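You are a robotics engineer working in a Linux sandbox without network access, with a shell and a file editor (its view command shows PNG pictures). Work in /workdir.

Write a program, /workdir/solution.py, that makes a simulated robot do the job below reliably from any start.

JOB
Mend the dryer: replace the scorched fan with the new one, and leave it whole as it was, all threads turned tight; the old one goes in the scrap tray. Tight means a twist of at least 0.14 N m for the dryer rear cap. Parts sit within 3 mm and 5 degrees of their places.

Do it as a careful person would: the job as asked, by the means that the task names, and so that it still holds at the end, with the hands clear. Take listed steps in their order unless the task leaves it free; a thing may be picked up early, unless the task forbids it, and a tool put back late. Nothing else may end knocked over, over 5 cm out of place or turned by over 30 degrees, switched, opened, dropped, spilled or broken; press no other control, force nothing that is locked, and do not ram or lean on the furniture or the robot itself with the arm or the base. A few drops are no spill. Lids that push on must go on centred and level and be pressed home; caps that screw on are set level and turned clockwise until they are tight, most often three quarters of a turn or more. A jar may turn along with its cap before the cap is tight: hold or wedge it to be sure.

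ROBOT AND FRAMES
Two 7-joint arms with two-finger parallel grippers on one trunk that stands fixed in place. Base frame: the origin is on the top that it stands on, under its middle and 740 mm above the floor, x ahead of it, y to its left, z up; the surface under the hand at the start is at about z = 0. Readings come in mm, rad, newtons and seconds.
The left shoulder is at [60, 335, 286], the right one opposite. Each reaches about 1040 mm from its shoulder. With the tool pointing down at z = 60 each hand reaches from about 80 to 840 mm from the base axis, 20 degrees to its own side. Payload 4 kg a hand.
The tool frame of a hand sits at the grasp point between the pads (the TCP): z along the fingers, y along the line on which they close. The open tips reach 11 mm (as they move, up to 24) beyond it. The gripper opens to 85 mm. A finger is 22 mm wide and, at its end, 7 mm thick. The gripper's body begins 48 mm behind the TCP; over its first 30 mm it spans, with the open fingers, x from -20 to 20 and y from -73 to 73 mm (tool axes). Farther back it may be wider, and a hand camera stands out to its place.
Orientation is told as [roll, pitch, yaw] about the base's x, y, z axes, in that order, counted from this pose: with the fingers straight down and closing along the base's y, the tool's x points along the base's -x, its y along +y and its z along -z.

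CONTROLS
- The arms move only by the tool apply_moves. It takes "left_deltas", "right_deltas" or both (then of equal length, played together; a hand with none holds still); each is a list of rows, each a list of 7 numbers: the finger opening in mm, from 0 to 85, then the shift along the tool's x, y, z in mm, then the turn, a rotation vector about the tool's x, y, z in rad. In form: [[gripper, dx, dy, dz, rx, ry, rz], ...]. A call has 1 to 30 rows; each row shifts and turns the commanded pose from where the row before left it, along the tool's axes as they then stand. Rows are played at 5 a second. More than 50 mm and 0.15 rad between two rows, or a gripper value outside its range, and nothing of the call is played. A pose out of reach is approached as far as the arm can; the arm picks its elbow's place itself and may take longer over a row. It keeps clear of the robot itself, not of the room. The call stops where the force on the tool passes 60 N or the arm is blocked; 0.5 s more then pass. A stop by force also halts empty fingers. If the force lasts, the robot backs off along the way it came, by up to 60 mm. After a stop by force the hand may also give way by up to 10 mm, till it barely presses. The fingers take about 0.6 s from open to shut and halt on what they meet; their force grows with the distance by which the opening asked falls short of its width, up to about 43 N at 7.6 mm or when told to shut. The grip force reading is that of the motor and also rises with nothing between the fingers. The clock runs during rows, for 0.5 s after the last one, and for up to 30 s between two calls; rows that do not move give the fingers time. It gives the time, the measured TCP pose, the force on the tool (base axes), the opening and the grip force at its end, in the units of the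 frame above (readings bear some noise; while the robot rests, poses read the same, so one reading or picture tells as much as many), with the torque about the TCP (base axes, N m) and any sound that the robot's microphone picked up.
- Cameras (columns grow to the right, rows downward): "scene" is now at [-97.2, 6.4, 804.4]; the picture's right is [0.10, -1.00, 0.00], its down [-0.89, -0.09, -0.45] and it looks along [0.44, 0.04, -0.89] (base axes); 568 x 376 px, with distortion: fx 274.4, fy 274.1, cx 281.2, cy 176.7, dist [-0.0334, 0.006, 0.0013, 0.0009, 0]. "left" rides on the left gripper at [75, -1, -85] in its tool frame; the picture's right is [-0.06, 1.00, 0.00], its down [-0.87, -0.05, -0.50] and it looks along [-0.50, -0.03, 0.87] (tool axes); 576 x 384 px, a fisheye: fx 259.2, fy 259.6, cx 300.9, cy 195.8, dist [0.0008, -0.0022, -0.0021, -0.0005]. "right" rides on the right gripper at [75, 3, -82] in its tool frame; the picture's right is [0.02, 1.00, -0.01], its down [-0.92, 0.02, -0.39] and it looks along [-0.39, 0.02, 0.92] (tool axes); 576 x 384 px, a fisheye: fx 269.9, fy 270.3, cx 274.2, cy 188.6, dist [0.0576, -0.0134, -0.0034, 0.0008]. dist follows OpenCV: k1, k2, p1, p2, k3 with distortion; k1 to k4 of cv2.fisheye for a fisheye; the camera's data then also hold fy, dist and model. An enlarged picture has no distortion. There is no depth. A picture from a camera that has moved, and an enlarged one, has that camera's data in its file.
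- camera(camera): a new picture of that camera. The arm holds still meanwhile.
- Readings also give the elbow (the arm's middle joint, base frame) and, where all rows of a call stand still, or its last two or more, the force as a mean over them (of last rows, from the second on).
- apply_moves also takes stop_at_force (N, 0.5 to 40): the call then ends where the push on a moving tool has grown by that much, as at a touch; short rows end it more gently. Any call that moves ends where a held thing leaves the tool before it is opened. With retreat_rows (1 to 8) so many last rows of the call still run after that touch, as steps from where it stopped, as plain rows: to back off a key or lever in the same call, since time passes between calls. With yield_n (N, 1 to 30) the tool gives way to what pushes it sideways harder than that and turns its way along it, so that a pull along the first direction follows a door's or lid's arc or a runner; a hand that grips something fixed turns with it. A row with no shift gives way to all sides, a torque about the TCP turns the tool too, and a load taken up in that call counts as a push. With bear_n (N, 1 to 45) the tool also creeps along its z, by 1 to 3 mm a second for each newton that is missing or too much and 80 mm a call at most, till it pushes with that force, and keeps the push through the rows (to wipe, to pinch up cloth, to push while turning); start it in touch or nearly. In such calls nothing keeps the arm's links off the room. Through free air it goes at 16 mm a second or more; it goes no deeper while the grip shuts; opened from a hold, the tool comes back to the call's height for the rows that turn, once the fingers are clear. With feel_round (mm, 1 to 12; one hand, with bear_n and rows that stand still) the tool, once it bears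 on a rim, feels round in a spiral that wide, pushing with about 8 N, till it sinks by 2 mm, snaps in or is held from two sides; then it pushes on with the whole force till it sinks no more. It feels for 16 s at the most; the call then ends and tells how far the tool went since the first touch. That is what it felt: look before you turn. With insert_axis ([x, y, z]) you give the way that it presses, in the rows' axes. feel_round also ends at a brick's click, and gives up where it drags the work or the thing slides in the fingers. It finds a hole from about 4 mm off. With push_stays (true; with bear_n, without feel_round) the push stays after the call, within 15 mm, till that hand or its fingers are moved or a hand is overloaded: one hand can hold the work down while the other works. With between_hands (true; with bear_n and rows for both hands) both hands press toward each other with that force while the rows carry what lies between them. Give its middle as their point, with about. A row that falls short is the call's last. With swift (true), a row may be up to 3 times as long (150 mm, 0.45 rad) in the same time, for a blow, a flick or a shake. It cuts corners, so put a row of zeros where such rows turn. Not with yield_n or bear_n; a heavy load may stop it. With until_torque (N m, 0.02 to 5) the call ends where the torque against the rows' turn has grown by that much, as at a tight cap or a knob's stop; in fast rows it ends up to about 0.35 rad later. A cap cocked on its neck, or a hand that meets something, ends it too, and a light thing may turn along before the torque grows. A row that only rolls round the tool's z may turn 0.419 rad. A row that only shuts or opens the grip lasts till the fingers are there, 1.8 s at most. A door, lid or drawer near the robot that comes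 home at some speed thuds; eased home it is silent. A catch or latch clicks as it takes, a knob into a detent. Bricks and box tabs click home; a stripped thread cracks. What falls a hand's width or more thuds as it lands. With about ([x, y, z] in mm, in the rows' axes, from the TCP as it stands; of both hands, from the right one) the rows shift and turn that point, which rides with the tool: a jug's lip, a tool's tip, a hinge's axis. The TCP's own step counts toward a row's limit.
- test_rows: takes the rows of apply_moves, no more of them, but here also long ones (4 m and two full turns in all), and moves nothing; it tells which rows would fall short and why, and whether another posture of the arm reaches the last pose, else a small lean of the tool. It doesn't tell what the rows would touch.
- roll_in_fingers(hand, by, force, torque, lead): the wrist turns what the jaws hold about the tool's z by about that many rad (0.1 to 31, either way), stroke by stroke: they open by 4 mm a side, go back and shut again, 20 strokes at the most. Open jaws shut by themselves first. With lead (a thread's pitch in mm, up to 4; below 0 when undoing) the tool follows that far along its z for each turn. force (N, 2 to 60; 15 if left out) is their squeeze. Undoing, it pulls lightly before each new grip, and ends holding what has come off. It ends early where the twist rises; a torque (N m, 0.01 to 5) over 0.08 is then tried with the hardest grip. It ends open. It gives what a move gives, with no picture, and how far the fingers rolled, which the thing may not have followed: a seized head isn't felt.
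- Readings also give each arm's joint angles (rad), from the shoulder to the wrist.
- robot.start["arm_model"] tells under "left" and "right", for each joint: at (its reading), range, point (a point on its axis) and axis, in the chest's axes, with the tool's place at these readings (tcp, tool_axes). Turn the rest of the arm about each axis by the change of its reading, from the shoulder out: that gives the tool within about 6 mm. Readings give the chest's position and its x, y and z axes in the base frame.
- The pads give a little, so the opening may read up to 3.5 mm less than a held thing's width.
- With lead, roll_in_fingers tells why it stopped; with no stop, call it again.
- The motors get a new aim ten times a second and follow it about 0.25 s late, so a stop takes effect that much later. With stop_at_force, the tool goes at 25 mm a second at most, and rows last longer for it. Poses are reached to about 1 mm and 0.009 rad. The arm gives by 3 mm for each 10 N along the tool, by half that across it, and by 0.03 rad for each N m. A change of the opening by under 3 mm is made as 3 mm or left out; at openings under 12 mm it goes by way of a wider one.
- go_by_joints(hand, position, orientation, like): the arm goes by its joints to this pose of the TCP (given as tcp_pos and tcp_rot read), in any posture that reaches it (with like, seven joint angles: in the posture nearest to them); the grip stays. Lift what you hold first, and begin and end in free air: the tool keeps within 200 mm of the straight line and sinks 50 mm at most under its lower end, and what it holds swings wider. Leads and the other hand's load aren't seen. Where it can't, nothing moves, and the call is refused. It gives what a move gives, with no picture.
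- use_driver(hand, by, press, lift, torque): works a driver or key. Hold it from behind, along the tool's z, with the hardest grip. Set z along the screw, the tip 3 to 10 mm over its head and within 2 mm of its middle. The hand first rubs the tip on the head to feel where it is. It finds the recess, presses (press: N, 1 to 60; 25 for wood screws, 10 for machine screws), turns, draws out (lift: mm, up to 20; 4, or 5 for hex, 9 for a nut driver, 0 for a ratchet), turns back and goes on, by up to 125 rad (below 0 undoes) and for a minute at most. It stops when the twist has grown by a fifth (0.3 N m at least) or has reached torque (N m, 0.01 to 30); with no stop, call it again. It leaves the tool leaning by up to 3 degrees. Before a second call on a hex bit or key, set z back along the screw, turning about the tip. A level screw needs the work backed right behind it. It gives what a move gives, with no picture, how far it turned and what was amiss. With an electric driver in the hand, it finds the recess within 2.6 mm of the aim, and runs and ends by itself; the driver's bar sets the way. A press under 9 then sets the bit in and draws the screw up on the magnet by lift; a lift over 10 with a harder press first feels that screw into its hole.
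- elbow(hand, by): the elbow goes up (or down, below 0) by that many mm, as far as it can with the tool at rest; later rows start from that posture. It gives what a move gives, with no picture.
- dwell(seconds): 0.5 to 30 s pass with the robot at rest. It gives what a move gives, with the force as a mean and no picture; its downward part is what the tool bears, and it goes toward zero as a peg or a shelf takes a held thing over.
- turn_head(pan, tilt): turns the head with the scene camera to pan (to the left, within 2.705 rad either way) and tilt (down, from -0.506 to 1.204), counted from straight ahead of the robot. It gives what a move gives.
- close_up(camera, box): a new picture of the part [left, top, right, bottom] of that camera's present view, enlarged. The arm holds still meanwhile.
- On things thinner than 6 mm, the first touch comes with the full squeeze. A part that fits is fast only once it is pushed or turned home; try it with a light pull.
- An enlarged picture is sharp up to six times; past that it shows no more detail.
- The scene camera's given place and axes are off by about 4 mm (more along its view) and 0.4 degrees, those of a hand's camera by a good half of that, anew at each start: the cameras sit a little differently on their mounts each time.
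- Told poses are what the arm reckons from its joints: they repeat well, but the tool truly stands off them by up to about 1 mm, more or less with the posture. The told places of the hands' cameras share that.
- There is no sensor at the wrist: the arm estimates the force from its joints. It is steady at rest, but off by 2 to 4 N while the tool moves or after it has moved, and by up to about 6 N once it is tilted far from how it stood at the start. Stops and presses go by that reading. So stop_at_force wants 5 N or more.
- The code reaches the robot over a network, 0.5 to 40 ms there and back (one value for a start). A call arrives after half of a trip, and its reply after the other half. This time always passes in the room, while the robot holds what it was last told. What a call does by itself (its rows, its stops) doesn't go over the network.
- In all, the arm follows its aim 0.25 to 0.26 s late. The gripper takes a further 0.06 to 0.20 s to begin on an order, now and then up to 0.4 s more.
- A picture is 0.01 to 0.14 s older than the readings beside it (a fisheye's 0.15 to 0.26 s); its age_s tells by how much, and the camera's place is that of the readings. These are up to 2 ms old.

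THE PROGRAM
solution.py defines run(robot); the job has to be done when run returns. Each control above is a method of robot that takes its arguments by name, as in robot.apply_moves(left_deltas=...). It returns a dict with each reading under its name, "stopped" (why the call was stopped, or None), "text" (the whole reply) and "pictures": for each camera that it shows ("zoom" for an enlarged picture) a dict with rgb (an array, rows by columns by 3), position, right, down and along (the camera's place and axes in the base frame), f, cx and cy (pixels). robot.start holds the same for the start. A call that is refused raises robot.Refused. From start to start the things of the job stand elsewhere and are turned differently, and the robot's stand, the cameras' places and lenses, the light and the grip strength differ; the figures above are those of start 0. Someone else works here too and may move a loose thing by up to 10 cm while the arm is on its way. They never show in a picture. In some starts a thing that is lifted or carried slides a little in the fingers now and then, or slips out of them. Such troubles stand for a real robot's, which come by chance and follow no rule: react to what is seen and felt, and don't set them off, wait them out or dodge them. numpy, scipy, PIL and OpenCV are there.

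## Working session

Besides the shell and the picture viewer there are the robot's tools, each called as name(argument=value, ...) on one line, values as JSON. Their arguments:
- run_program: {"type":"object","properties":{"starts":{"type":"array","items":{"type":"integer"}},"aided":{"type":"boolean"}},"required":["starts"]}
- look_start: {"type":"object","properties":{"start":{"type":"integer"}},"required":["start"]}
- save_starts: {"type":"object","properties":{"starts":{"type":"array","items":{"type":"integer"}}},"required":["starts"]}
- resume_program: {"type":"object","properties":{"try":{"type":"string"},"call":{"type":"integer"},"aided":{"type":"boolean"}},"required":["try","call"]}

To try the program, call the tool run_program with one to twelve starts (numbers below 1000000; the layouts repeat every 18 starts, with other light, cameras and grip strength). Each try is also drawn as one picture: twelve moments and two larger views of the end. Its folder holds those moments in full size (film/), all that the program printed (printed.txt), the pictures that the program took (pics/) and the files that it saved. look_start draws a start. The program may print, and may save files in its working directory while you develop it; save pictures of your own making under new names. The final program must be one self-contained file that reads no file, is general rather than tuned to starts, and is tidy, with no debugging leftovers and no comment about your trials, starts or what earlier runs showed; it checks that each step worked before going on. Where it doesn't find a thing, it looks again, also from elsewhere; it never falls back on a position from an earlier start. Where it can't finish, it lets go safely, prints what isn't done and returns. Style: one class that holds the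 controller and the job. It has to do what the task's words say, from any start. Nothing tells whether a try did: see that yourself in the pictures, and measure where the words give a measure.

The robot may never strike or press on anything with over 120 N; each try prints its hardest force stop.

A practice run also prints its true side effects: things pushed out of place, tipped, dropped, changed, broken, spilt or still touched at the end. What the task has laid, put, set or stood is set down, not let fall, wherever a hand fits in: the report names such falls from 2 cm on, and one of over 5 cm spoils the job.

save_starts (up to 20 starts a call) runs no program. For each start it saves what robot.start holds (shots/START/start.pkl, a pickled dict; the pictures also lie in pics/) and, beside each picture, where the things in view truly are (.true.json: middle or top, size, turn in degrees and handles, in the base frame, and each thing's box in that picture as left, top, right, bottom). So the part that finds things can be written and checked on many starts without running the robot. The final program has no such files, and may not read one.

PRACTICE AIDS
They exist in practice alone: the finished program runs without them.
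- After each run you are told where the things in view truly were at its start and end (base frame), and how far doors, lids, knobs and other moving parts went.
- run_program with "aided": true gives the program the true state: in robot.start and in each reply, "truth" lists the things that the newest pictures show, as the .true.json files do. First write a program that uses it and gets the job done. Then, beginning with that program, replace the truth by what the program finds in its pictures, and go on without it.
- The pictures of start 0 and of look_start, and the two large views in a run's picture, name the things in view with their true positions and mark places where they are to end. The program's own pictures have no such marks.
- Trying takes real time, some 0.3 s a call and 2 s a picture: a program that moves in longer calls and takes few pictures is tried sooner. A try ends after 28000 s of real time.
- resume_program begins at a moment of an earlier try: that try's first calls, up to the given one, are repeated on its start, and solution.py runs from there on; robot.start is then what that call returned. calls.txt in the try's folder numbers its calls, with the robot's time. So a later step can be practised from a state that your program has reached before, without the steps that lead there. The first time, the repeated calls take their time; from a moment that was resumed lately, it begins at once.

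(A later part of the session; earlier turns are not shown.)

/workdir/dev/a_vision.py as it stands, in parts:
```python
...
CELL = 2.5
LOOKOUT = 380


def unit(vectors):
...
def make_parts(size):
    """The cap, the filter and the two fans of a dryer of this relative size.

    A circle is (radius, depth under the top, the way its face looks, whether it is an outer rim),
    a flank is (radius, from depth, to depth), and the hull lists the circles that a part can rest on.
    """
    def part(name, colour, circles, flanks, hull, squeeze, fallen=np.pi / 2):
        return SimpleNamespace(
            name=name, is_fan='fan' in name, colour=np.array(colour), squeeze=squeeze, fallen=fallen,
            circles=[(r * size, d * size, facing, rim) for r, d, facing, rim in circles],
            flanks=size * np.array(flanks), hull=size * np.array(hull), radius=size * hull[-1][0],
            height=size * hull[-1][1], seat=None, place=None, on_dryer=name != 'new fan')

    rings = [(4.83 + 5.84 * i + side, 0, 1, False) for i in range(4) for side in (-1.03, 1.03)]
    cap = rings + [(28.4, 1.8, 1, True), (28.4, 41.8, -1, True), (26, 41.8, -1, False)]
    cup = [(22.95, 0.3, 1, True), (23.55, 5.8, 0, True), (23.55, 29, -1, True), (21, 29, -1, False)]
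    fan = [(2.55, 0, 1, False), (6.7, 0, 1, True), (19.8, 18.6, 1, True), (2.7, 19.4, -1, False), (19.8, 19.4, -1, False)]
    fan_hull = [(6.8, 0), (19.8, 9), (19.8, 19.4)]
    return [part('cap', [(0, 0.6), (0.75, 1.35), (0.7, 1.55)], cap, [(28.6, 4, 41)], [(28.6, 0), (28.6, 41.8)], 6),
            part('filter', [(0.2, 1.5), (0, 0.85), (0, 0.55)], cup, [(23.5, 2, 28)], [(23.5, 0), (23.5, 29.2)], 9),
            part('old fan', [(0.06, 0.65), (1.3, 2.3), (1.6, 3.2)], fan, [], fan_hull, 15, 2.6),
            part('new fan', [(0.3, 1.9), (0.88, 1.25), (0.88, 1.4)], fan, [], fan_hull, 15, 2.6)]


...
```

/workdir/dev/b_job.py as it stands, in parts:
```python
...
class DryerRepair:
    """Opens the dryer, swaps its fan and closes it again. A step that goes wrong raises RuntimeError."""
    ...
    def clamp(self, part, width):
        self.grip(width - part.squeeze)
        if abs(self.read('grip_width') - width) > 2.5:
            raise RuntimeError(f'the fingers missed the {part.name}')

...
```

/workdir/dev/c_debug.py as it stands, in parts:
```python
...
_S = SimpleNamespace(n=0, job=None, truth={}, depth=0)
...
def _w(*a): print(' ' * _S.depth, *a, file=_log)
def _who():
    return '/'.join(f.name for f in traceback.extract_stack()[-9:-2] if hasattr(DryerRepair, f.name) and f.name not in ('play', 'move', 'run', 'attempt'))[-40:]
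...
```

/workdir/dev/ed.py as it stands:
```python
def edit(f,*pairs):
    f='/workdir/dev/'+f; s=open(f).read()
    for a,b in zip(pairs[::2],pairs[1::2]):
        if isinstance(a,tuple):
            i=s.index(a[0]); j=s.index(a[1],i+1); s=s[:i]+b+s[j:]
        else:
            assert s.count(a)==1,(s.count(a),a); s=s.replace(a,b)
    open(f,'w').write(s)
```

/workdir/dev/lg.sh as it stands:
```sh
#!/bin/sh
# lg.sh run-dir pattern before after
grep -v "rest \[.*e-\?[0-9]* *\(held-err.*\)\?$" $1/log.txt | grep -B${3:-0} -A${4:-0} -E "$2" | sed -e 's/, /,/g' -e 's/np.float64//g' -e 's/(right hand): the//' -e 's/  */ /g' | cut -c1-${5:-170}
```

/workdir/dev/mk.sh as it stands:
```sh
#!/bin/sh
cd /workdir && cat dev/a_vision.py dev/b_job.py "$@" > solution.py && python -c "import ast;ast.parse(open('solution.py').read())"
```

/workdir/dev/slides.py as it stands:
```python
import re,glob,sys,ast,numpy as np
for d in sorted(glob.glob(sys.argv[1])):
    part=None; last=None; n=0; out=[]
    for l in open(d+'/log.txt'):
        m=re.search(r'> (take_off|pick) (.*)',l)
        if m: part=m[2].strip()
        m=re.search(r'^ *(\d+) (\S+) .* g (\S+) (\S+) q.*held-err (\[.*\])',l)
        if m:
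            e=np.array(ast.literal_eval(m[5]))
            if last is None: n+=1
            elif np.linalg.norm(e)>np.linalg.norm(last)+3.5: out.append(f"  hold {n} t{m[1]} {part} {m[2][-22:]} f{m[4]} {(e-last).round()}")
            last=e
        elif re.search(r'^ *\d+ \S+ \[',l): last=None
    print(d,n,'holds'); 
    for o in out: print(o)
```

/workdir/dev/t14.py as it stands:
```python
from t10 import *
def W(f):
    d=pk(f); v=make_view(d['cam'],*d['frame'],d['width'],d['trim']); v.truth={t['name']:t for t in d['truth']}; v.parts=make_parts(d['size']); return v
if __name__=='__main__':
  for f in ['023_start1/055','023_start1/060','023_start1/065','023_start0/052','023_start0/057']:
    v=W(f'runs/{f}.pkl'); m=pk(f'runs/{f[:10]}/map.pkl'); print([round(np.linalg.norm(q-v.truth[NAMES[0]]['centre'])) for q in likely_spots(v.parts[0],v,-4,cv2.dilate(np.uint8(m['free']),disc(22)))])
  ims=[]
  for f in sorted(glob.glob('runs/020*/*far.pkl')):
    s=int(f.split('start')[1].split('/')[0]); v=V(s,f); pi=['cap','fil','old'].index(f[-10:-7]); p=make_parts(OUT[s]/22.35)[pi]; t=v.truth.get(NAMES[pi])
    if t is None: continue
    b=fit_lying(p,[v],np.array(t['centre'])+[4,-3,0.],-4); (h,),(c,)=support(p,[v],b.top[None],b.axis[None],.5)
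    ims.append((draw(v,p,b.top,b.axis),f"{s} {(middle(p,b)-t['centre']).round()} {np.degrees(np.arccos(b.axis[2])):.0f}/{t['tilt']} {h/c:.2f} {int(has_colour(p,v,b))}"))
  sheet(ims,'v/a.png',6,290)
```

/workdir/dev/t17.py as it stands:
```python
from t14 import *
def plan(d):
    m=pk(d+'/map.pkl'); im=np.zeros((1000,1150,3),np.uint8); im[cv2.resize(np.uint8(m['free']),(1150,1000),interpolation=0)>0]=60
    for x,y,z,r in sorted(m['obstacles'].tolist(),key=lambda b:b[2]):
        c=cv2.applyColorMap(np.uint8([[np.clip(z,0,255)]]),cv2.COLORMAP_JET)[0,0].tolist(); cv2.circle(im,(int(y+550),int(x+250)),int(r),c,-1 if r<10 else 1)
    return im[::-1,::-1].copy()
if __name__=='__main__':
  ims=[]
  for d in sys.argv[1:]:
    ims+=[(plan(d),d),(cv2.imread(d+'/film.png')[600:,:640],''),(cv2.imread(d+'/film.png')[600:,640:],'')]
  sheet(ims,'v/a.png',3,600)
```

```bash
cd /workdir && cat > /tmp/e.py <<'E'
from ed import edit
edit('a_vision.py', "hull, squeeze, fallen", "hull, fallen", " squeeze=squeeze,", "", "(28.6, 41.8)], 6)", "(28.6, 41.8)])", "(23.5, 29.2)], 9)", "(23.5, 29.2)])",
"(1.6, 3.2)], fan, [], fan_hull, 15, 2.6)", "(1.6, 3.2)], fan, [], fan_hull, 2.6)", "(0.88, 1.4)], fan, [], fan_hull, 15, 2.6)", "(0.88, 1.4)], fan, [], fan_hull, 2.6)",
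"LOOKOUT = 380\n", "LOOKOUT = 380\nSQUEEZE = 8\n")
edit('b_job.py', "part.squeeze", "SQUEEZE")
E
PYTHONPATH=dev python /tmp/e.py; cat > dev/p17.py <<'E'

# probe: let go in mid-carry
_play = DryerRepair.play
def _dropping(self, rows, hand=None, **options):
    if not hasattr(_S, 'drops'):
        _S.rng = np.random.default_rng(int(np.asarray(self.robot.start['pictures']['right']['rgb']).sum()) + SEED)
        _S.drops = list(_S.rng.choice(['cap', 'filter', 'old fan', 'new fan'], NDROP, replace=False, p=[.28, .28, .14, .3])); print('drops', *_S.drops)
    if self.held and self.held.part.name in _S.drops and len(rows) >= 8 and not options and _who().split('/')[-1] in ('approach', 'travel'):
        _S.drops.remove(self.held.part.name); n = min(int(_S.rng.integers(len(rows) // 2, len(rows) + 1)), 27)
        r = self.robot.apply_moves(**{self.hand + '_deltas': rows[:n - 1] + [[self.opening + 25, *row[1:]] for row in rows[n - 1:n + 1]]})
        r = self.robot.apply_moves(**{self.hand + '_deltas': [[self.opening + 25, 0, 0, 0, 0, 0, 0]] * 2}); _w('DROPPED', self.held.part.name)
        rows = [[self.opening, 0, 0, 0, 0, 0, 0]] * 4
    return _play(self, rows, hand, **options)
DryerRepair.play = _dropping
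SEED, NDROP = 0, 2
E
dev/mk.sh dev/c_debug.py dev/p17.py
```

```text
(no output)
```

run_program(starts=[18,19,20,21,22,23,24,25,26,27,28,29], aided=true)

```text
start 18: the program ran to its end; ended at 540 s after 398 calls; force stops 0; side effects: none; picture: runs/028_start18/film.png
truly, at the start (base frame, mm): new fan middle [89.0, 195.0, 10.0], turned 41.0 degrees; dryer rear cap middle [190.0, 160.0, 169.0], turned -154.0 degrees; scrap tray top [96.0, -143.0, 4.0], turned -101.0 degrees; dryer repair leaflet middle [406.0, 378.0, 131.0], turned -89.0 degrees; comb nozzle box middle [386.0, -278.0, 37.0], turned 151.0 degrees
truly, at the end (base frame, mm): new fan middle [190.0, 160.0, 168.0], turned -86.0 degrees; dryer rear cap middle [190.0, 160.0, 167.0], turned -84.0 degrees; scorched fan middle [93.0, -169.0, 13.0], turned -92.0 degrees; scrap tray top [96.0, -143.0, 4.0], turned -101.0 degrees; scrap tray middle [96.0, -143.0, 13.0], turned -101.0 degrees; comb nozzle box middle [386.0, -278.0, 37.0], turned 151.0 degrees; diffuser nozzle box middle [383.0, -425.0, 75.0], turned -63.0 degrees
drops cap filter
Trying to take off the cap: the cap slipped out of the fingers.
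Trying to take off the filter: the filter slipped out of the fingers.
The dryer is mended.

start 19: the program ran to its end; ended at 597 s after 422 calls; force stops 0; side effects: mend fan old was dropped, not set down; picture: runs/028_start19/film.png
truly, at the start (base frame, mm): new fan middle [147.0, 246.0, 9.0], turned 141.0 degrees; dryer rear cap middle [196.0, 113.0, 172.0], turned -141.0 degrees; scrap tray top [121.0, -192.0, 3.0], turned -93.0 degrees; dryer repair leaflet middle [423.0, 322.0, 136.0], turned -90.0 degrees
truly, at the end (base frame, mm): new fan middle [196.0, 113.0, 171.0], turned -174.0 degrees; dryer rear cap middle [196.0, 113.0, 170.0], turned 60.0 degrees; scorched fan middle [150.0, -185.0, 16.0], turned -72.0 degrees; scrap tray top [121.0, -192.0, 3.0], turned -93.0 degrees; scrap tray middle [121.0, -192.0, 12.0], turned -93.0 degrees; comb nozzle box middle [470.0, -283.0, 48.0], turned -101.0 degrees
drops new fan old fan
Trying to put the scorched fan in the tray: the old fan slipped out of the fingers.
Trying to press on the new fan: the new fan slipped out of the fingers.
The dryer is mended.

start 20: the program ran to its end; ended at 396 s after 344 calls; force stops 0; side effects: mend fan old was dropped, not set down; picture: runs/028_start20/film.png
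truly, at the start (base frame, mm): new fan middle [205.0, 290.0, 3.0], turned -54.0 degrees; dryer rear cap middle [214.0, 104.0, 172.0], turned -101.0 degrees; scrap tray top [88.0, -188.0, -3.0], turned -109.0 degrees; dryer repair leaflet middle [461.0, 210.0, 120.0], turned -112.0 degrees
truly, at the end (base frame, mm): 
drops old fan cap
Trying to take off the cap: the cap slipped out of the fingers.
Trying to put the scorched fan in the tray: the old fan slipped out of the fingers.
Trying to put back the filter: the filter is no longer there.
Trying to screw the cap on tight: there is no room for the hand with the cap.
Trying to screw the cap on tight: there is no room for the hand with the cap.
Trying to screw the cap on tight: there is no room for the hand with the cap.
Trying to screw the cap on tight: there is no room for the hand with the cap.
Trying to screw the cap on tight: there is no room for the hand with the cap.
Trying to screw the cap on tight: there is no room for the hand with the cap.
Trying to screw the cap on tight: there is no room for the hand with the cap.
Not done: screw the cap on tight; make sure that the scorched fan is still in the tray.

start 21: the program ran to its end; ended at 1319 s after 1602 calls; force stops 0; side effects: none; picture: runs/028_start21/film.png
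truly, at the start (base frame, mm): new fan middle [260.0, 313.0, 4.0], turned -155.0 degrees; dryer rear cap middle [347.0, 173.0, 160.0], turned 24.0 degrees; scrap tray top [262.0, -104.0, -2.0], turned -111.0 degrees; dryer repair leaflet middle [579.0, 433.0, 128.0], turned -91.0 degrees; scrap tray middle [262.0, -104.0, 8.0], turned -111.0 degrees; comb nozzle box middle [563.0, -245.0, 43.0], turned -146.0 degrees
truly, at the end (base frame, mm): dryer filter middle [378.0, -34.0, 9.0], turned -125.0 degrees; new fan middle [260.0, 313.0, 4.0], turned -155.0 degrees; dryer rear cap middle [498.0, -49.0, 15.0], turned 45.0 degrees; scorched fan middle [347.0, 173.0, 160.0], turned -97.0 degrees; scrap tray top [262.0, -104.0, -2.0], turned -111.0 degrees
drops filter new fan
Trying to take off the filter: the filter slipped out of the fingers.
Trying to put the scorched fan in the tray: the old fan slipped out of the fingers.
Trying to put the scorched fan in the tray: the old fan is nowhere to be seen.
Trying to put the scorched fan in the tray: the old fan is nowhere to be seen.
Trying to put the scorched fan in the tray: the old fan is nowhere to be seen.
Trying to put the scorched fan in the tray: the old fan is no longer there.
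Trying to put the scorched fan in the tray: the old fan is nowhere to be seen.
Trying to put the scorched fan in the tray: the old fan is nowhere to be seen.
Not done: put the scorched fan in the tray; press on the new fan; put back the filter; screw the cap on tight; make sure that the scorched fan is still in the tray.

start 22: the program ran to its end; ended at 831 s after 948 calls; force stops 0; side effects: none; picture: runs/028_start22/film.png
truly, at the start (base frame, mm): new fan middle [197.0, 270.0, 10.0], turned 51.0 degrees; dryer rear cap middle [148.0, 99.0, 179.0], turned -176.0 degrees; scrap tray top [66.0, -180.0, 3.0], turned -90.0 degrees; dryer repair leaflet middle [396.0, 392.0, 136.0], turned -104.0 degrees
truly, at the end (base frame, mm): dryer filter middle [323.0, -40.0, 15.0], turned -129.0 degrees; new fan middle [148.0, 99.0, 179.0], turned 109.0 degrees; dryer rear cap middle [314.0, -152.0, 22.0], turned -16.0 degrees; scorched fan middle [74.0, -159.0, 14.0], turned -8.0 degrees; scrap tray top [66.0, -180.0, 3.0], turned -90.0 degrees; dryer repair leaflet middle [396.0, 392.0, 136.0], turned -104.0 degrees
drops new fan cap
Trying to take off the cap: the cap slipped out of the fingers.
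Trying to press on the new fan: the new fan slipped out of the fingers.
Trying to press on the new fan: there is no room for the hand with the new fan.
Trying to press on the new fan: there is no room for the hand with the new fan.
Trying to press on the new fan: there is no room for the hand with the new fan.
Trying to press on the new fan: there is no room for the hand with the new fan.
Trying to press on the new fan: there is no room for the hand with the new fan.
Trying to press on the new fan: there is no room for the hand with the new fan.
Not done: press on the new fan; put back the filter; screw the cap on tight; make sure that the scorched fan is still in the tray.

start 23: the program ran to its end; ended at 705 s after 521 calls; force stops 0; side effects: mend fan old was dropped, not set down; picture: runs/028_start23/film.png
truly, at the start (base frame, mm): new fan middle [209.0, 254.0, 8.0], turned -76.0 degrees; dryer rear cap middle [286.0, 139.0, 162.0], turned -52.0 degrees; scrap tray top [195.0, -137.0, 2.0], turned -87.0 degrees; dryer repair leaflet middle [496.0, 461.0, 133.0], turned -107.0 degrees; scrap tray middle [195.0, -137.0, 12.0], turned -87.0 degrees
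truly, at the end (base frame, mm): new fan middle [286.0, 139.0, 160.0], turned -93.0 degrees; dryer rear cap middle [286.0, 139.0, 159.0], turned -65.0 degrees; scorched fan middle [204.0, -114.0, 11.0], turned -93.0 degrees; scrap tray top [195.0, -137.0, 2.0], turned -87.0 degrees; scrap tray middle [195.0, -137.0, 12.0], turned -87.0 degrees; comb nozzle box middle [440.0, -361.0, 45.0], turned -157.0 degrees
drops cap old fan
Trying to take off the cap: the cap slipped out of the fingers.
Trying to put the scorched fan in the tray: stopped in row 10 (right hand): the held thing left the tool; the commanded pose is now the measured one.
Trying to put the scorched fan in the tray: the old fan slipped out of the fingers.
Trying to press on the new fan: the new fan has slid in the fingers.
The dryer is mended.

start 24: the program ran to its end; ended at 820 s after 958 calls; force stops 0; side effects: none; picture: runs/028_start24/film.png
truly, at the start (base frame, mm): new fan middle [413.0, 197.0, 3.0], turned 104.0 degrees; dryer rear cap middle [308.0, 96.0, 167.0], turned -126.0 degrees; scrap tray top [82.0, -127.0, -3.0], turned -127.0 degrees; comb nozzle box middle [321.0, -379.0, 45.0], turned -107.0 degrees
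truly, at the end (base frame, mm): dryer filter middle [366.0, -153.0, 8.0], turned -167.0 degrees; new fan middle [308.0, 96.0, 169.0], turned 108.0 degrees; dryer rear cap middle [464.0, -218.0, 23.0], turned -164.0 degrees; scorched fan middle [70.0, -144.0, 7.0], turned -142.0 degrees; scrap tray top [82.0, -127.0, -3.0], turned -127.0 degrees
drops new fan cap
Trying to take off the cap: the cap slipped out of the fingers.
Trying to press on the new fan: the new fan slipped out of the fingers.
Trying to press on the new fan: there is no room for the hand with the new fan.
Trying to press on the new fan: there is no room for the hand with the new fan.
Trying to press on the new fan: there is no room for the hand with the new fan.
Trying to press on the new fan: there is no room for the hand with the new fan.
Trying to press on the new fan: there is no room for the hand with the new fan.
Trying to press on the new fan: there is no room for the hand with the new fan.
Not done: press on the new fan; put back the filter; screw the cap on tight; make sure that the scorched fan is still in the tray.

start 25: the program ran to its end; ended at 1373 s after 1294 calls; force stops 0; side effects: none; picture: runs/028_start25/film.png
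truly, at the start (base frame, mm): new fan middle [139.0, 197.0, 3.0], turned 61.0 degrees; dryer rear cap middle [186.0, 91.0, 163.0], turned -83.0 degrees; scrap tray top [161.0, -222.0, -3.0], turned -76.0 degrees; dryer repair leaflet middle [348.0, 302.0, 120.0], turned -89.0 degrees; comb nozzle box middle [515.0, -314.0, 30.0], turned 46.0 degrees; diffuser nozzle box middle [511.0, -429.0, 68.0], turned -32.0 degrees; scrap tray middle [161.0, -222.0, 7.0], turned -76.0 degrees
truly, at the end (base frame, mm): dryer filter middle [346.0, -18.0, 8.0], turned -106.0 degrees; new fan middle [273.0, -283.0, 3.0], turned -78.0 degrees; dryer rear cap middle [397.0, -148.0, 15.0], turned 101.0 degrees; scorched fan middle [157.0, -225.0, 7.0], turned -117.0 degrees; scrap tray top [161.0, -222.0, -3.0], turned -76.0 degrees; comb nozzle box middle [515.0, -314.0, 30.0], turned 46.0 degrees; scrap tray middle [161.0, -222.0, 7.0], turned -76.0 degrees; diffuser nozzle box middle [511.0, -429.0, 68.0], turned -32.0 degrees
drops new fan filter
Trying to take off the filter: the filter slipped out of the fingers.
Trying to press on the new fan: the new fan slipped out of the fingers.
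Trying to press on the new fan: the new fan slipped out of the fingers.
Trying to press on the new fan: there is no room for the hand with the new fan.
Trying to press on the new fan: the new fan is no longer there.
Trying to press on the new fan: there is no room for the hand with the new fan.
Trying to press on the new fan: the new fan cannot be stood upright.
Trying to press on the new fan: the new fan is no longer there.
Not done: press on the new fan; put back the filter; screw the cap on tight; make sure that the scorched fan is still in the tray.

start 26: the program ran to its end; ended at 912 s after 654 calls; force stops 0; side effects: none; picture: runs/028_start26/film.png
truly, at the start (base frame, mm): new fan middle [176.0, 302.0, 8.0], turned -58.0 degrees; dryer rear cap middle [206.0, 140.0, 182.0], turned -96.0 degrees; scrap tray top [123.0, -158.0, 2.0], turned -95.0 degrees; dryer repair leaflet middle [458.0, 303.0, 141.0], turned -103.0 degrees
truly, at the end (base frame, mm): new fan middle [206.0, 140.0, 183.0], turned -70.0 degrees; dryer rear cap middle [206.0, 140.0, 182.0], turned -13.0 degrees; scorched fan middle [118.0, -158.0, 12.0], turned -156.0 degrees; scrap tray top [123.0, -158.0, 2.0], turned -95.0 degrees; scrap tray middle [123.0, -158.0, 11.0], turned -95.0 degrees; comb nozzle box middle [420.0, -307.0, 24.0], turned -123.0 degrees
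drops new fan filter
Trying to take off the filter: the filter slipped out of the fingers.
Trying to press on the new fan: the new fan slipped out of the fingers.
Trying to put back the filter: the filter has slid in the fingers.
Trying to put back the filter: the filter has slid in the fingers.
Trying to screw the cap on tight: the cap has slid in the fingers.
Trying to screw the cap on tight: the cap has slid in the fingers.
The dryer is mended.

start 27: the program ran to its end; ended at 674 s after 500 calls; force stops 0; side effects: mend fan old was dropped, not set down; picture: runs/028_start27/film.png
truly, at the start (base frame, mm): new fan middle [358.0, 101.0, 9.0], turned 80.0 degrees; dryer rear cap middle [269.0, 27.0, 172.0], turned -123.0 degrees; scrap tray top [34.0, -183.0, 3.0], turned -124.0 degrees; dryer repair leaflet middle [550.0, 69.0, 130.0], turned -125.0 degrees
truly, at the end (base frame, mm): new fan middle [269.0, 27.0, 173.0], turned 150.0 degrees; dryer rear cap middle [269.0, 27.0, 172.0], turned 177.0 degrees; scorched fan middle [37.0, -177.0, 13.0], turned -87.0 degrees; scrap tray top [34.0, -183.0, 3.0], turned -124.0 degrees; scrap tray middle [34.0, -183.0, 13.0], turned -124.0 degrees; comb nozzle box middle [288.0, -460.0, 53.0], turned -137.0 degrees
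drops cap old fan
Trying to take off the cap: the cap slipped out of the fingers.
Trying to put the scorched fan in the tray: the old fan slipped out of the fingers.
Trying to screw the cap on tight: the cap has slid in the fingers.
The dryer is mended.

start 28: the program ran to its end; ended at 868 s after 879 calls; force stops 1, the hardest at 75 N; side effects: mend filter on the floor; picture: runs/028_start28/film.png
truly, at the start (base frame, mm): new fan middle [154.0, 109.0, 2.0], turned -133.0 degrees; dryer rear cap middle [204.0, 205.0, 158.0], turned -82.0 degrees; scrap tray top [188.0, -84.0, -4.0], turned -79.0 degrees; dryer repair leaflet middle [285.0, 555.0, 130.0], turned -92.0 degrees; comb nozzle box middle [541.0, -142.0, 45.0], turned -101.0 degrees; scrap tray middle [188.0, -84.0, 6.0], turned -79.0 degrees
truly, at the end (base frame, mm): new fan middle [424.0, 66.0, 2.0], turned 114.0 degrees; dryer rear cap middle [345.0, -116.0, 13.0], turned -81.0 degrees; scorched fan middle [191.0, -86.0, 6.0], turned 47.0 degrees; scrap tray top [188.0, -84.0, -4.0], turned -79.0 degrees
drops old fan filter
Trying to take off the filter: the filter slipped out of the fingers.
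Trying to put the scorched fan in the tray: stopped in row 10 (right hand): the held thing left the tool; the commanded pose is now the measured one.
Trying to put the scorched fan in the tray: stopped in row 10 (right hand): the held thing left the tool; the commanded pose is now the measured one.
Trying to put the scorched fan in the tray: the old fan slipped out of the fingers.
Trying to press on the new fan: the new fan is no longer there.
Trying to press on the new fan: the new fan slipped out of the fingers.
Trying to press on the new fan: the new fan is no longer there.
Trying to press on the new fan: there is no room for the hand with the new fan.
Trying to press on the new fan: the new fan is no longer there.
Trying to press on the new fan: stopped in row 27 (left hand): the force on the tool passed its limit at 75 N (the readings are from after the stop); the commanded pose is now the measured one.
Trying to press on the new fan: the new fan is no longer there.
Not done: press on the new fan; put back the filter; screw the cap on tight; make sure that the scorched fan is still in the tray.

start 29: the program ran to its end; ended at 1443 s after 1636 calls; force stops 0; side effects: mend cap on the floor; picture: runs/028_start29/film.png
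truly, at the start (base frame, mm): new fan middle [222.0, 340.0, 1.0], turned 43.0 degrees; dryer rear cap middle [283.0, 235.0, 174.0], turned 101.0 degrees; scrap tray top [274.0, -81.0, -5.0], turned -78.0 degrees
truly, at the end (base frame, mm): dryer filter middle [386.0, -229.0, 7.0], turned -132.0 degrees; new fan middle [222.0, 340.0, 1.0], turned 43.0 degrees; dryer rear cap middle [188.0, -545.0, -718.0], turned 77.0 degrees; scorched fan middle [283.0, 235.0, 174.0], turned -87.0 degrees; scrap tray top [274.0, -81.0, -5.0], turned -78.0 degrees; diffuser nozzle box middle [626.0, -294.0, 57.0], turned -61.0 degrees; sponge puff box middle [717.0, -521.0, 45.0], turned -76.0 degrees
drops old fan cap
Trying to take off the cap: the cap slipped out of the fingers.
Trying to put the scorched fan in the tray: the old fan slipped out of the fingers.
Trying to put the scorched fan in the tray: the old fan is nowhere to be seen.
Trying to put the scorched fan in the tray: the old fan is nowhere to be seen.
Trying to put the scorched fan in the tray: the old fan is nowhere to be seen.
Trying to put the scorched fan in the tray: the old fan is nowhere to be seen.
Trying to put the scorched fan in the tray: the old fan is no longer there.
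Trying to put the scorched fan in the tray: the old fan is nowhere to be seen.
Not done: put the scorched fan in the tray; press on the new fan; put back the filter; screw the cap on tight; make sure that the scorched fan is still in the tray.
```

```bash
cd /workdir && python dev/slides.py 'runs/02[78]_*' | grep -v "holds$" | head -30; for s in 21 23 28; do echo == $s; dev/lg.sh runs/028_start$s "attempt put the scorched" 0 60 200 | grep -E "take_off/shift|TROUBLE"| head -6; done; grep -h -m1 -A22 "attempt put the scorched" runs/02[5-7]*/log.txt | grep clamp | sed 's/.* g //; s/ q.*//' | tr '\n' ';'; echo;  grep -h -m1 -A22 "attempt put the scorched" runs/028*/log.txt | grep clamp | sed 's/.* g //; s/ q.*//' | tr '\n' ';'
```

```text
  hold 2 t188 filter park/set_down/approach f40.0 [0. 0. 6.]
  hold 2 t202 filter park/set_down/approach f38.9 [-0. -0.  5.]
  hold 6 t376 cap mount/fetch/pick f23.1 [ 0.  0. -6.]
  hold 2 t224 filter park/set_down/approach f36.3 [ 0. -1.  4.]
  hold 2 t204 filter y_aside/take_off/shift f38.4 [ 2.  0. 24.]
  hold 2 t208 filter park/set_down/approach f38.1 [ 1.  1. 32.]
  hold 2 t309 filter park/set_down/approach f0.1 [  91.  -69. -224.]
  hold 1 t152 cap park/set_down/approach f0.0 [  -8.    6. -226.]
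  hold 2 t193 filter park/set_down/approach f0.0 [ -12.   48. -231.]
  hold 2 t194 filter park/set_down/approach f0.0 [-1.  1. -5.]
  hold 3 t233 old fan e_tray/lookouts/travel f0.0 [ -18.  -27. -216.]
  hold 3 t234 old fan e_tray/lookouts/travel f0.0 [-1.  1. -8.]
  hold 4 t288 new fan park/set_down/approach f0.1 [ -68.   -9. -219.]
  hold 1 t164 cap park/set_down/approach f0.0 [ -26.  188. -229.]
  hold 1 t165 cap park/set_down/approach f0.0 [10. 63. -6.]
  hold 1 t166 cap park/set_down/approach f0.1 [-9. 26. -1.]
  hold 3 t241 old fan e_tray/lookouts/travel f0.1 [  24.  -10. -234.]
  hold 4 t289 new fan mount/fetch/pick f33.8 [  -0.    1. -124.]
  hold 4 t294 new fan mount/travel f32.9 [-173.   70.  -83.]
  hold 5 t350 filter mount/fetch/pick f41.2 [  -0.   -0. -127.]
  hold 5 t354 filter mount/travel f40.7 [ 146. -276.  -87.]
  hold 2 t185 filter park/set_down/approach f0.1 [ -14.   20. -222.]
  hold 2 t186 filter park/set_down/approach f0.0 [-19.  11. -10.]
  hold 1 t174 cap park/set_down/approach f0.0 [  29.  -21. -223.]
  hold 1 t175 cap park/set_down/approach f0.0 [ 65. -49. -21.]
  hold 4 t323 new fan mount/travel f0.1 [  0.   0. -68.]
  hold 1 t166 cap park/set_down/approach f0.1 [ 257.   29. -213.]
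  hold 1 t167 cap park/set_down/approach f0.1 [109.  52. -14.]
  hold 3 t268 old fan e_tray/lookouts/travel f0.1 [ -24.    7. -218.]
  hold 1 t199 cap park/set_down/approach f0.0 [ 137. -116. -225.]
== 21
 213 scrap/take_off/shift [346.4,173.4,206.1] F [0.7,0.4,5.1] Tz 0.04 g 5.6 0.1 q [-0.2,1.3,0.1] e34 
 TROUBLE the old fan slipped out of the fingers
== 23
 248 scrap/take_off/shift [286.6,139.3,205.4] F [-2.9,1.4,0.0] Tz 0.09 g 5.1 0.1 q [-0.2,1.2,0.1] e30 STOP row 10 held thing left the tool; the commanded 
 TROUBLE stopped in row 10 held thing left the tool; the commanded pose is now the measured one
 263 scrap/take_off/shift [285.7,139.3,206.2] F [-1.1,2.4,0.7] Tz 0.06 g 12.2 48.7 q [-0.1,1.2,0.1] e27 HEARD pop 
 265 scrap/take_off/shift [286.0,139.3,236.4] F [-1.7,0.6,0.5] Tz -0.06 g 12.2 48.7 q [-0.2,1.3,0.1] e30 held-err [0.6,-0.2,-0.2]
== 28
 340 scrap/take_off/shift [204.5,205.5,204.7] F [-1.9,-0.7,1.4] Tz -0.12 g 0.0 2.5 q [0.2,1.2,-0.2] e-57 STOP row 10 held thing left the tool; the commanded 
 TROUBLE stopped in row 10 held thing left the tool; the commanded pose is now the measured one
 355 scrap/take_off/shift [205.1,206.5,205.5] F [0.8,-1.6,1.2] Tz -0.07 g 5.1 0.0 q [0.2,1.3,-0.2] e-57 STOP row 10 held thing left the tool; the commanded 
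 TROUBLE stopped in row 10 held thing left the tool; the commanded pose is now the measured one
 370 scrap/take_off/shift [204.8,205.2,204.0] F [-1.9,-2.2,0.1] Tz -0.16 g 12.5 41.1 q [0.2,1.3,-0.2] e-57 HEARD pop 
 372 scrap/take_off/shift [204.0,205.3,234.1] F [-1.7,-0.4,-0.1] Tz 0.03 g 12.5 41.2 q [0.2,1.3,-0.2] e-55 held-err [-0.2,-0.1,1.2]
14.4 46.7;12.4 40.2;14.4 44.3;12.8 44.0;14.0 46.6;12.8 36.7;12.3 44.7;14.4 40.1;13.6 36.3;13.3 48.0;14.8 40.0;13.2 39.2;12.9 40.5;14.8 42.7;14.1 44.5;14.4 39.9;13.6 36.3;14.8 39.8;13.2 41.0;13.2 39.7;12.9 40.9;
13.7 31.6;13.2 43.5;14.4 29.1;12.4 24.1;14.3 27.5;12.9 31.4;12.2 49.7;13.9 30.2;12.9 36.5;14.8 29.4;14.0 29.4;12.5 25.0;14.4 28.6;
```

```bash
cd /workdir && dev/lg.sh runs/028_start25 "DROPPED new fan" 0 4000 230 | grep -E "SEE.*True [01].*colour|TROUBLE|< slide \([1-9]|< appr|HEARD|close_on" | sed 's/colour True//; s/ F .* g / g /; s/ q .*e-\?[0-9]* / /' | cut -c1-150 | head -70
```

```text
 SEE 76 new fan True 0.89 share 0.89  [389.8,104.3,0.3] [-0.78,0.13,-0.61] foot -9.9 ERR [270.4,-105.0,-2.8] tilt 128/166
 SEE 98 new fan True 0.61 share 0.48  [407.5,-167.5,-1.7] [0.21,-0.46,-0.86] foot -5.2 ERR [278.5,-371.0,-2.3] tilt 149/166
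 SEE 119 new fan True 0.61 share 0.61  [138.7,350.0,0.1] [0.79,0.11,-0.61] foot -10.3 ERR [4.0,141.0,-3.0] tilt 127/166
 SEE 124 new fan True 0.64 share 0.51  [405.5,-165.9,-1.3] [0.12,-0.57,-0.81] foot -5.6 ERR [277.3,-368.3,-2.4] tilt 144/166
 TROUBLE there is no room for the hand with the new fan
 SEE 126 new fan True 0.60 share 0.47  [397.8,-154.5,-2.5] [0.34,-0.15,-0.93] foot -5.0 ERR [267.5,-361.0,-2.4] tilt 158/166
 SEE 143 new fan True 0.70 share 0.63  [148.9,-353.0,-0.1] [0.74,-0.0,-0.68] foot -8.6 ERR [14.7,-561.0,-2.5] tilt 133/166
 SEE 148 new fan True 0.88 share 0.84  [139.2,-339.2,2.6] [0.86,0.0,-0.51] foot -9.9 ERR [3.8,-547.2,-1.5] tilt 121/166
 SEE 156 new fan True 0.67 share 0.67  [146.2,-337.9,0.7] [0.81,-0.0,-0.59] foot -10.0 ERR [11.3,-545.9,-2.6] tilt 126/166
 < approach ('right',[179.9,-337.9,65.0,-3.14,-0.0,0.7],'room',(0.16)) 0.0s
 TROUBLE the new fan is no longer there
 SEE 166 new fan True 0.72 share 0.72  [89.7,240.8,-5.0] [-0.0,0.02,-1.0] foot -5.1 ERR [-37.3,32.6,-4.3] tilt 179/166
 SEE 177 new fan True 0.73 share 0.68  [138.8,-336.9,1.1] [0.85,0.0,-0.53] foot -10.9 ERR [3.6,-544.9,-2.7] tilt 122/166
 TROUBLE there is no room for the hand with the new fan
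 SEE 186 new fan True 0.73 share 0.73  [88.7,241.2,-5.3] [-0.04,0.02,-1.0] foot -5.6 ERR [-37.9,33.0,-4.6] tilt 178/166
 SEE 212 new fan True 0.61 share 0.49  [400.9,-163.8,-2.0] [-0.02,-0.39,-0.92] foot -4.6 ERR [274.1,-368.0,-2.0] tilt 157/166
 SEE 231 new fan True 0.77 share 0.77  [90.4,241.5,-5.0] [-0.02,-0.0,-1.0] foot -5.1 ERR [-36.4,33.5,-4.3] tilt 179/166
 < approach ('right',[134.5,226.6,65.5,-3.47,0.23,0.66],'room',(0.17)) 0.7s
 SEE 232 new fan True 0.76 share 0.70  [90.6,242.1,-5.4] [0.01,0.01,-1.0] foot -5.5 ERR [-36.5,34.0,-4.7] tilt 179/166
 665 fetch/pick/close_on [100.4,238.2,21.5] g 54.4 0.1 {'stop_at_force': 12} 
 < approach ('right',[368.7,-243.7,69.9,-4.9,-0.52,0.1],'room',(0.76)) 1.3s
 SEE 237 new fan True 0.86 share 0.79  [363.8,-272.9,-1.9] [0.49,-0.01,-0.87] foot -5.2 ERR [1.0,0.2,1.6] tilt 151/150
 SEE 241 new fan True 0.88 share 0.77  [363.9,-272.6,-2.2] [0.5,0.0,-0.87] foot -5.5 ERR [1.1,0.4,1.3] tilt 150/150
 SEE 243 new fan True 0.83 share 0.73  [363.8,-272.0,-1.8] [0.49,0.01,-0.87] foot -5.2 ERR [0.9,0.9,1.7] tilt 150/150
 < approach ('right',[356.5,-270.9,82.5,-3.12,-0.0,-0.0],'room',1.0) 0.0s
 SEE 244 new fan True 0.84 share 0.71  [363.2,-272.6,-4.0] [0.49,0.0,-0.87] foot -7.3 ERR [0.5,0.3,-0.5] tilt 151/150
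 726 fetch/pick/close_on [356.4,-272.4,25.5] g 54.4 0.0 {'stop_at_force': 12} 
 < approach ('right',[368.8,-242.3,69.5,-4.9,-0.51,0.1],'room',(0.76)) 1.2s
 SEE 251 new fan True 0.87 share 0.77  [365.2,-274.7,-2.0] [0.07,0.49,-0.87] foot -5.4 ERR [0.5,0.5,1.4] tilt 150/150
 SEE 256 new fan True 0.87 share 0.69  [364.9,-274.9,-2.2] [0.07,0.49,-0.87] foot -5.5 ERR [0.1,0.4,1.3] tilt 151/150
 < approach ('right',[363.1,-282.7,81.9,-1.73,0.0,-0.0],'room',(0.7)) 0.0s
 SEE 257 new fan True 0.82 share 0.72  [364.6,-275.4,-4.0] [0.07,0.48,-0.88] foot -7.3 ERR [-0.1,-0.1,-0.5] tilt 151/150
 784 fetch/pick/close_on [363.6,-282.7,25.8] g 54.1 0.1 {'stop_at_force': 12} 
 < approach ('right',[370.1,-242.6,69.3,-4.9,-0.52,0.1],'room',(0.76)) 1.2s
 SEE 274 new fan True 0.66 share 0.63  [359.0,-277.9,14.2] [0.0,0.0,1.0] foot -5.2 ERR [-9.0,-22.9,-7.5] tilt 0/120
 SEE 277 new fan True 0.71 share 0.68  [378.2,-535.1,-0.3] [-0.1,0.81,-0.58] foot -11.3 ERR [11.1,-288.0,-6.7] tilt 125/120
 SEE 278 new fan True 0.72 share 0.67  [142.0,-352.7,-0.4] [0.73,0.0,-0.68] foot -8.8 ERR [-233.1,-97.7,-5.7] tilt 133/120
 SEE 281 new fan True 0.86 share 0.81  [357.2,-279.7,-5.2] [-0.02,0.0,-1.0] foot -5.3 ERR [-10.6,-24.7,-7.5] tilt 179/120
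 SEE 283 new fan True 0.73 share 0.67  [138.3,-333.2,0.6] [0.85,-0.0,-0.53] foot -11.3 ERR [-237.9,-78.2,-6.2] tilt 122/120
 SEE 290 new fan True 0.87 share 0.80  [356.3,-278.4,-5.2] [-0.02,-0.04,-1.0] foot -5.5 ERR [-11.5,-23.0,-7.5] tilt 178/120
 < approach ('right',[351.8,-311.9,71.3,-4.84,0.52,-0.07],'room',(1.0)) 0.1s
 SEE 291 new fan True 0.88 share 0.77  [357.3,-277.9,-7.0] [0.01,0.01,-1.0] foot -7.1 ERR [-10.8,-23.0,-9.3] tilt 179/120
 880 fetch/pick/close_on [356.0,-286.6,22.3] g 54.4 0.0 {'stop_at_force': 12} 
 < approach ('right',[369.9,-243.7,69.8,-4.9,-0.52,0.1],'room',(0.76)) 1.1s
 SEE 302 new fan True 0.67 share 0.63  [366.0,-278.1,14.1] [0.0,0.0,1.0] foot -5.4 ERR [1.0,-0.1,1.4] tilt 0/180
 SEE 308 new fan True 0.64 share 0.60  [366.8,-277.8,13.9] [0.0,0.0,1.0] foot -5.5 ERR [1.8,0.2,1.2] tilt 0/180
 < approach ('right',[365.8,-278.4,84.7,-3.0,0.0,0.0],'room',1.0) 0.1s
 SEE 309 new fan True 0.86 share 0.75  [364.6,-278.7,-8.1] [-0.03,-0.01,-1.0] foot -8.3 ERR [-0.1,-0.6,-1.3] tilt 178/180
 < approach ('right',[355.0,-244.9,68.7,-1.26,-0.5,-0.16],'room',1.0) 0.1s
 SEE 310 new fan True 0.83 share 0.79  [365.8,-278.5,-6.9] [0.01,0.0,-1.0] foot -6.9 ERR [0.7,-0.5,-0.1] tilt 180/180
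 956 fetch/pick/close_on [363.3,-270.9,22.7] g 54.1 0.1 {'stop_at_force': 12} 
 < approach ('right',[370.6,-241.9,69.7,-4.9,-0.52,0.09],'room',(0.76)) 1.2s
 SEE 315 new fan True 0.87 share 0.81  [368.2,-272.8,-2.6] [0.02,0.03,-1.0] foot -2.8 ERR [-1.0,-18.0,-3.9] tilt 178/120
 SEE 321 new fan True 0.82 share 0.74  [366.9,-273.2,-5.0] [-0.01,-0.03,-1.0] foot -5.2 ERR [-2.0,-17.9,-6.3] tilt 178/120
 < approach ('right',[355.6,-238.8,71.6,-1.26,-0.5,-0.16],'room',1.0) 0.1s
 SEE 322 new fan True 0.82 share 0.73  [366.8,-273.3,-6.7] [-0.01,-0.02,-1.0] foot -6.9 ERR [-2.2,-18.1,-8.0] tilt 179/120
 1020 fetch/pick/close_on [364.9,-264.7,23.2] g 54.1 0.1 {'stop_at_force': 12} 
 < approach ('right',[369.6,-242.4,69.8,-4.9,-0.52,0.1],'room',(0.76)) 1.2s
 SEE 327 new fan True 0.78 share 0.69  [364.2,-272.8,-2.7] [-0.11,0.11,-0.99] foot -3.7 ERR [0.3,1.1,3.9] tilt 171/180
 SEE 333 new fan True 0.78 share 0.65  [362.7,-275.1,-2.7] [-0.18,-0.07,-0.98] foot -4.0 ERR [-0.5,0.6,3.8] tilt 169/180
 < approach ('right',[356.1,-320.1,66.4,-4.89,0.69,-0.12],'room',(0.72)) 0.1s
 SEE 334 new fan True 0.80 share 0.70  [365.3,-274.4,-6.8] [-0.01,0.0,-1.0] foot -6.9 ERR [0.4,0.6,-0.1] tilt 179/180
 < approach ('right',[350.5,-243.2,69.5,-1.15,-0.48,-0.21],'room',1.0) 0.1s
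 SEE 335 new fan True 0.81 share 0.70  [365.5,-274.6,-6.5] [0.01,-0.01,-1.0] foot -6.6 ERR [0.4,0.5,0.2] tilt 179/180
 1109 fetch/pick/close_on [362.2,-267.4,23.0] g 54.1 0.2 {'stop_at_force': 12} 
 < approach ('right',[370.9,-242.4,68.8,-4.9,-0.52,0.1],'room',(0.76)) 1.2s
 SEE 340 new fan True 0.82 share 0.73  [360.9,-275.5,-2.3] [-0.3,-0.08,-0.95] foot -4.5 ERR [-1.1,-0.8,3.9] tilt 162/180
 SEE 346 new fan True 0.67 share 0.62  [365.5,-274.2,14.5] [0.0,0.0,1.0] foot -5.0 ERR [0.5,-0.2,1.7] tilt 0/180
 SEE 347 new fan True 0.90 share 0.79  [362.5,-279.1,-5.7] [-0.15,-0.24,-0.96] foot -7.5 ERR [-1.1,-2.8,0.7] tilt 164/180
 < approach ('right',[364.8,-275.4,80.7,-2.13,-0.0,0.0],'room',(0.71)) 0.0s
```

```bash
cd /workdir && dev/lg.sh runs/028_start28 "DROPPED filter" 0 4000 230 | grep -E "SEE [0-9]* [a-z ]* True|TROUBLE|< slide \([1-9]|< appr|HEARD|attempt|L:" | sed 's/colour True//; s/ Tz .* g / g /' | cut -c1-170 | head -56; echo; dev/lg.sh runs/028_start20 "SEE.* cap True" 0 0 160 | tail -3; dev/lg.sh runs/028_start29 "DROPPED cap" 4 0 160; python dev/t17.py runs/028_start28 runs/028_start20
```

```text
 TROUBLE the filter slipped out of the fingers
 221 locate/lookouts/travel [388.0,67.9,253.5] F [-0.7,-0.3,1.8] g 50.7 0.1 q [-0.1,1.3,0.1] e27 HEARD thud,thud,thud 
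 SEE 53 filter True 0.76 share 0.76  [539.6,493.5,21.3] [0.2,-0.17,0.97] foot -12.8 
 > attempt put the scorched fan in the tray
 SEE 67 old fan True 0.94 share 0.92  [204.7,205.1,168.1] [0.0,0.0,1.0] foot 148.8 ERR [0.7,0.1,-0.6] tilt 0/0
 TROUBLE stopped in row 10 held thing left the tool; the commanded pose is now the measured one
 SEE 68 old fan True 0.94 share 0.92  [204.7,205.1,167.9] [0.0,0.0,1.0] foot 148.6 ERR [0.7,0.1,-0.8] tilt 0/0
 TROUBLE stopped in row 10 held thing left the tool; the commanded pose is now the measured one
 SEE 69 old fan True 0.94 share 0.91  [204.7,205.1,167.9] [0.0,0.0,1.0] foot 148.6 ERR [0.7,0.1,-0.8] tilt 0/0
 370 scrap/take_off/shift [204.8,205.2,204.0] F [-1.9,-2.2,0.1] g 12.5 41.1 q [0.2,1.3,-0.2] e-57 HEARD pop 
 375 scrap/locate_tray/lookouts/travel [194.0,-11.5,253.8] F [-0.3,-0.9,1.6] g 30.4 0.0 q [0.1,1.1,-0.1] e-27 HEARD thud held-err [-121.5,71.3,-212.4]
 SEE 74 old fan True 0.71 share 0.67  [181.9,136.0,11.0] [0.0,0.0,1.0] foot -8.3 ERR [-0.1,0.0,-0.7] tilt 0/0
 SEE 78 old fan True 0.71 share 0.61  [181.7,135.6,10.2] [0.0,0.0,1.0] foot -9.1 ERR [-0.3,-0.4,-1.5] tilt 0/0
 SEE 80 old fan True 0.65 share 0.64  [183.1,135.8,11.5] [0.0,0.0,1.0] foot -7.7 ERR [1.1,-0.2,-0.1] tilt 0/0
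 < approach ('right',[150.1,126.4,77.4,0.29,0.16,-0.5],'room',(0.16)) 0.9s
 SEE 81 old fan True 0.72 share 0.62  [182.9,136.1,11.3] [0.0,0.0,1.0] foot -8.0 ERR [0.9,0.1,-0.3] tilt 0/0
 < approach ('right',[180.9,-81.0,84.2,-3.44,0.0,0.0],'room',1.0) 0.1s
 SEE 89 old fan True 0.93 share 0.92  [191.2,-86.5,12.4] [0.0,0.0,1.0] foot -6.9 ERR [0.2,-0.5,-3.2] tilt 0/0
 SEE 90 old fan True 0.92 share 0.90  [191.1,-86.7,12.3] [0.0,0.0,1.0] foot -7.0 ERR [0.1,-0.7,-3.4] tilt 0/0
 SEE 93 old fan True 0.90 share 0.88  [191.3,-87.5,11.8] [0.0,0.0,1.0] foot -7.5 ERR [0.3,-1.5,-3.9] tilt 0/0
 > attempt press on the new fan
 SEE 95 new fan True 0.61 share 0.56  [149.3,106.4,12.0] [0.0,0.0,1.0] foot -7.3 ERR [1.3,-0.6,0.4] tilt 0/0
 SEE 100 new fan True 0.75 share 0.68  [148.5,105.7,11.9] [0.0,0.0,1.0] foot -7.3 ERR [0.5,-1.3,0.3] tilt 0/0
 < approach ('right',[126.4,105.4,82.1,0.0,0.0,-0.35],'room',(0.96)) 0.4s
 TROUBLE the new fan is no longer there
 SEE 103 new fan True 0.83 share 0.78  [148.4,106.7,12.1] [0.0,0.0,1.0] foot -7.2 ERR [0.4,-0.3,0.5] tilt 0/0
 < approach ('right',[126.3,105.6,81.5,0.0,-0.0,-0.35],'room',(0.94)) 0.4s
 SEE 104 new fan True 0.76 share 0.72  [148.2,106.9,11.9] [0.0,0.0,1.0] foot -7.4 ERR [0.2,-0.1,0.2] tilt 0/0
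 535 mount/fetch/pick [102.4,107.1,147.1] F [-0.3,-1.8,0.6] g 5.5 0.1 q [0.7,1.0,1.0] e-66 STOP row 11 held thing left the tool; the commanded HEARD thud held-err [-53.6,
 TROUBLE the new fan slipped out of the fingers
 SEE 117 new fan True 0.84 share 0.78  [95.8,139.3,-4.5] [0.17,-0.39,-0.9] foot -7.3 ERR [2.1,-3.0,2.3] tilt 155/180
 SEE 120 new fan True 0.84 share 0.77  [93.5,145.3,-7.5] [0.04,0.01,-1.0] foot -7.8 ERR [1.0,-0.8,0.1] tilt 178/180
 < approach ('right',[56.4,146.6,68.9,-0.04,-0.02,-0.52],'room',1.0) 0.1s
 TROUBLE the new fan is no longer there
 SEE 123 new fan True 0.89 share 0.82  [92.4,147.0,-8.1] [0.0,0.05,-1.0] foot -8.4 ERR [0.3,0.5,-0.4] tilt 177/180
 < approach ('right',[60.7,161.5,67.6,-0.43,-0.22,-0.48],'room',1.0) 0.1s
 SEE 124 new fan True 0.74 share 0.70  [92.7,146.2,-8.3] [0.02,0.01,-1.0] foot -8.5 ERR [0.5,0.1,-0.7] tilt 179/180
 < approach ('right',[432.3,29.6,66.3,-0.95,0.43,0.3],'room',(0.43)) 3.3s
 SEE 129 new fan True 0.69 share 0.65  [408.1,58.0,11.8] [0.0,0.0,1.0] foot -7.5 ERR [-16.9,18.0,-8.8] tilt 0/120
 SEE 135 new fan True 0.84 share 0.67  [407.3,56.7,-8.2] [0.02,-0.01,-1.0] foot -8.4 ERR [-17.9,16.8,-9.6] tilt 179/120
 SEE 136 new fan True 0.68 share 0.63  [407.2,56.9,11.2] [0.0,0.0,1.0] foot -8.1 ERR [-17.8,16.9,-9.4] tilt 0/120
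 < approach ('right',[407.8,57.4,83.3,-2.25,0.0,-0.0],'room',1.0) 0.1s
 SEE 137 new fan True 0.79 share 0.63  [407.5,57.0,-10.1] [0.04,-0.01,-1.0] foot -10.4 ERR [-17.9,17.1,-11.5] tilt 178/120
 < approach ('right',[418.3,91.1,66.8,-1.9,-0.5,0.17],'room',1.0) 0.1s
 SEE 138 new fan True 0.76 share 0.71  [408.1,58.2,-8.3] [-0.0,0.02,-1.0] foot -8.4 ERR [-16.9,18.1,-9.6] tilt 179/120
 < approach ('right',[425.8,24.1,64.9,-1.55,0.69,0.02],'room',1.0) 0.5s
 SEE 144 new fan True 0.60 share 0.56  [326.7,-146.8,11.1] [0.0,0.0,1.0] foot -8.2 ERR [-97.3,-212.8,-0.5] tilt 0/180
 SEE 150 new fan True 0.67 share 0.50  [330.8,-137.5,-3.7] [-0.24,-0.56,-0.8] foot -8.5 ERR [-91.0,-198.1,2.0] tilt 143/180
 SEE 152 new fan True 0.68 share 0.47  [325.9,-124.1,-4.1] [-0.41,-0.15,-0.9] foot -7.1 ERR [-94.2,-188.7,2.5] tilt 154/180
 SEE 162 new fan True 0.93 share 0.85  [424.8,65.1,10.9] [0.2,0.22,0.95] foot -13.4 ERR [-1.1,-3.0,-0.3] tilt 17/180
 SEE 166 new fan True 0.61 share 0.53  [331.1,-132.1,-2.5] [-0.59,-0.39,-0.71] foot -10.2 ERR [-87.2,-194.4,2.3] tilt 135/180
 TROUBLE there is no room for the hand with the new fan
 SEE 168 new fan True 0.66 share 0.62  [337.1,-119.2,7.9] [0.0,0.0,1.0] foot -11.4 ERR [-86.9,-185.2,-3.7] tilt 0/180
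 SEE 177 new fan True 0.69 share 0.69  [-121.2,-309.3,-3.2] [0.62,0.09,-0.78] foot -8.7 ERR [-551.2,-376.2,2.3] tilt 141/180
 SEE 183 new fan True 0.86 share 0.86  [-117.4,-322.6,-3.7] [0.61,0.1,-0.79] foot -8.9 ERR [-547.3,-389.5,1.9] tilt 142/180
 778 L:pick/approach/change_to/swing [287.5,204.9,429.7] F [0.9,0.3,-0.2] g 85.0 0.0 q [0.0,1.7,-0.0] e13 

 SEE 80 cap True 0.88 share 0.83 colour True [85.6,62.2,23.1] [0.66,0.75,0.01] foot -8.0 ERR [0.7,0.4,-1.1] tilt 89/90
--
 SEE 82 cap True 0.90 share 0.86 colour True [85.4,62.5,23.5] [0.66,0.75,0.0] foot -7.2 ERR [0.5,0.8,-0.5] tilt 90/90
 < slide (2.7,[0.0,-0.1,-11.5],[0.0,-0.002,-1.0],'fit',[0.1,0.0,-12.5],[0.0,-0.004,-1.0],(0.91),21) 0.2s
 > approach cap
 162 park/set_down/approach [386.0,-230.2,274.1] F [0.7,1.0,-0.2] Tz -0.05 g 78.5 0.3 q [-0.1,1.2,0.1] e22 HEARD thud held-err [28.9,-155.2,-226.1]
 163 park/set_down/approach [386.1,-229.4,274.0] F [0.6,1.1,-0.4] Tz -0.05 g 78.5 0.0 q [-0.1,1.2,0.1] e22 HEARD thud,thud,thud held-err [131.8,-248.2,-949.8]
 DROPPED cap
```

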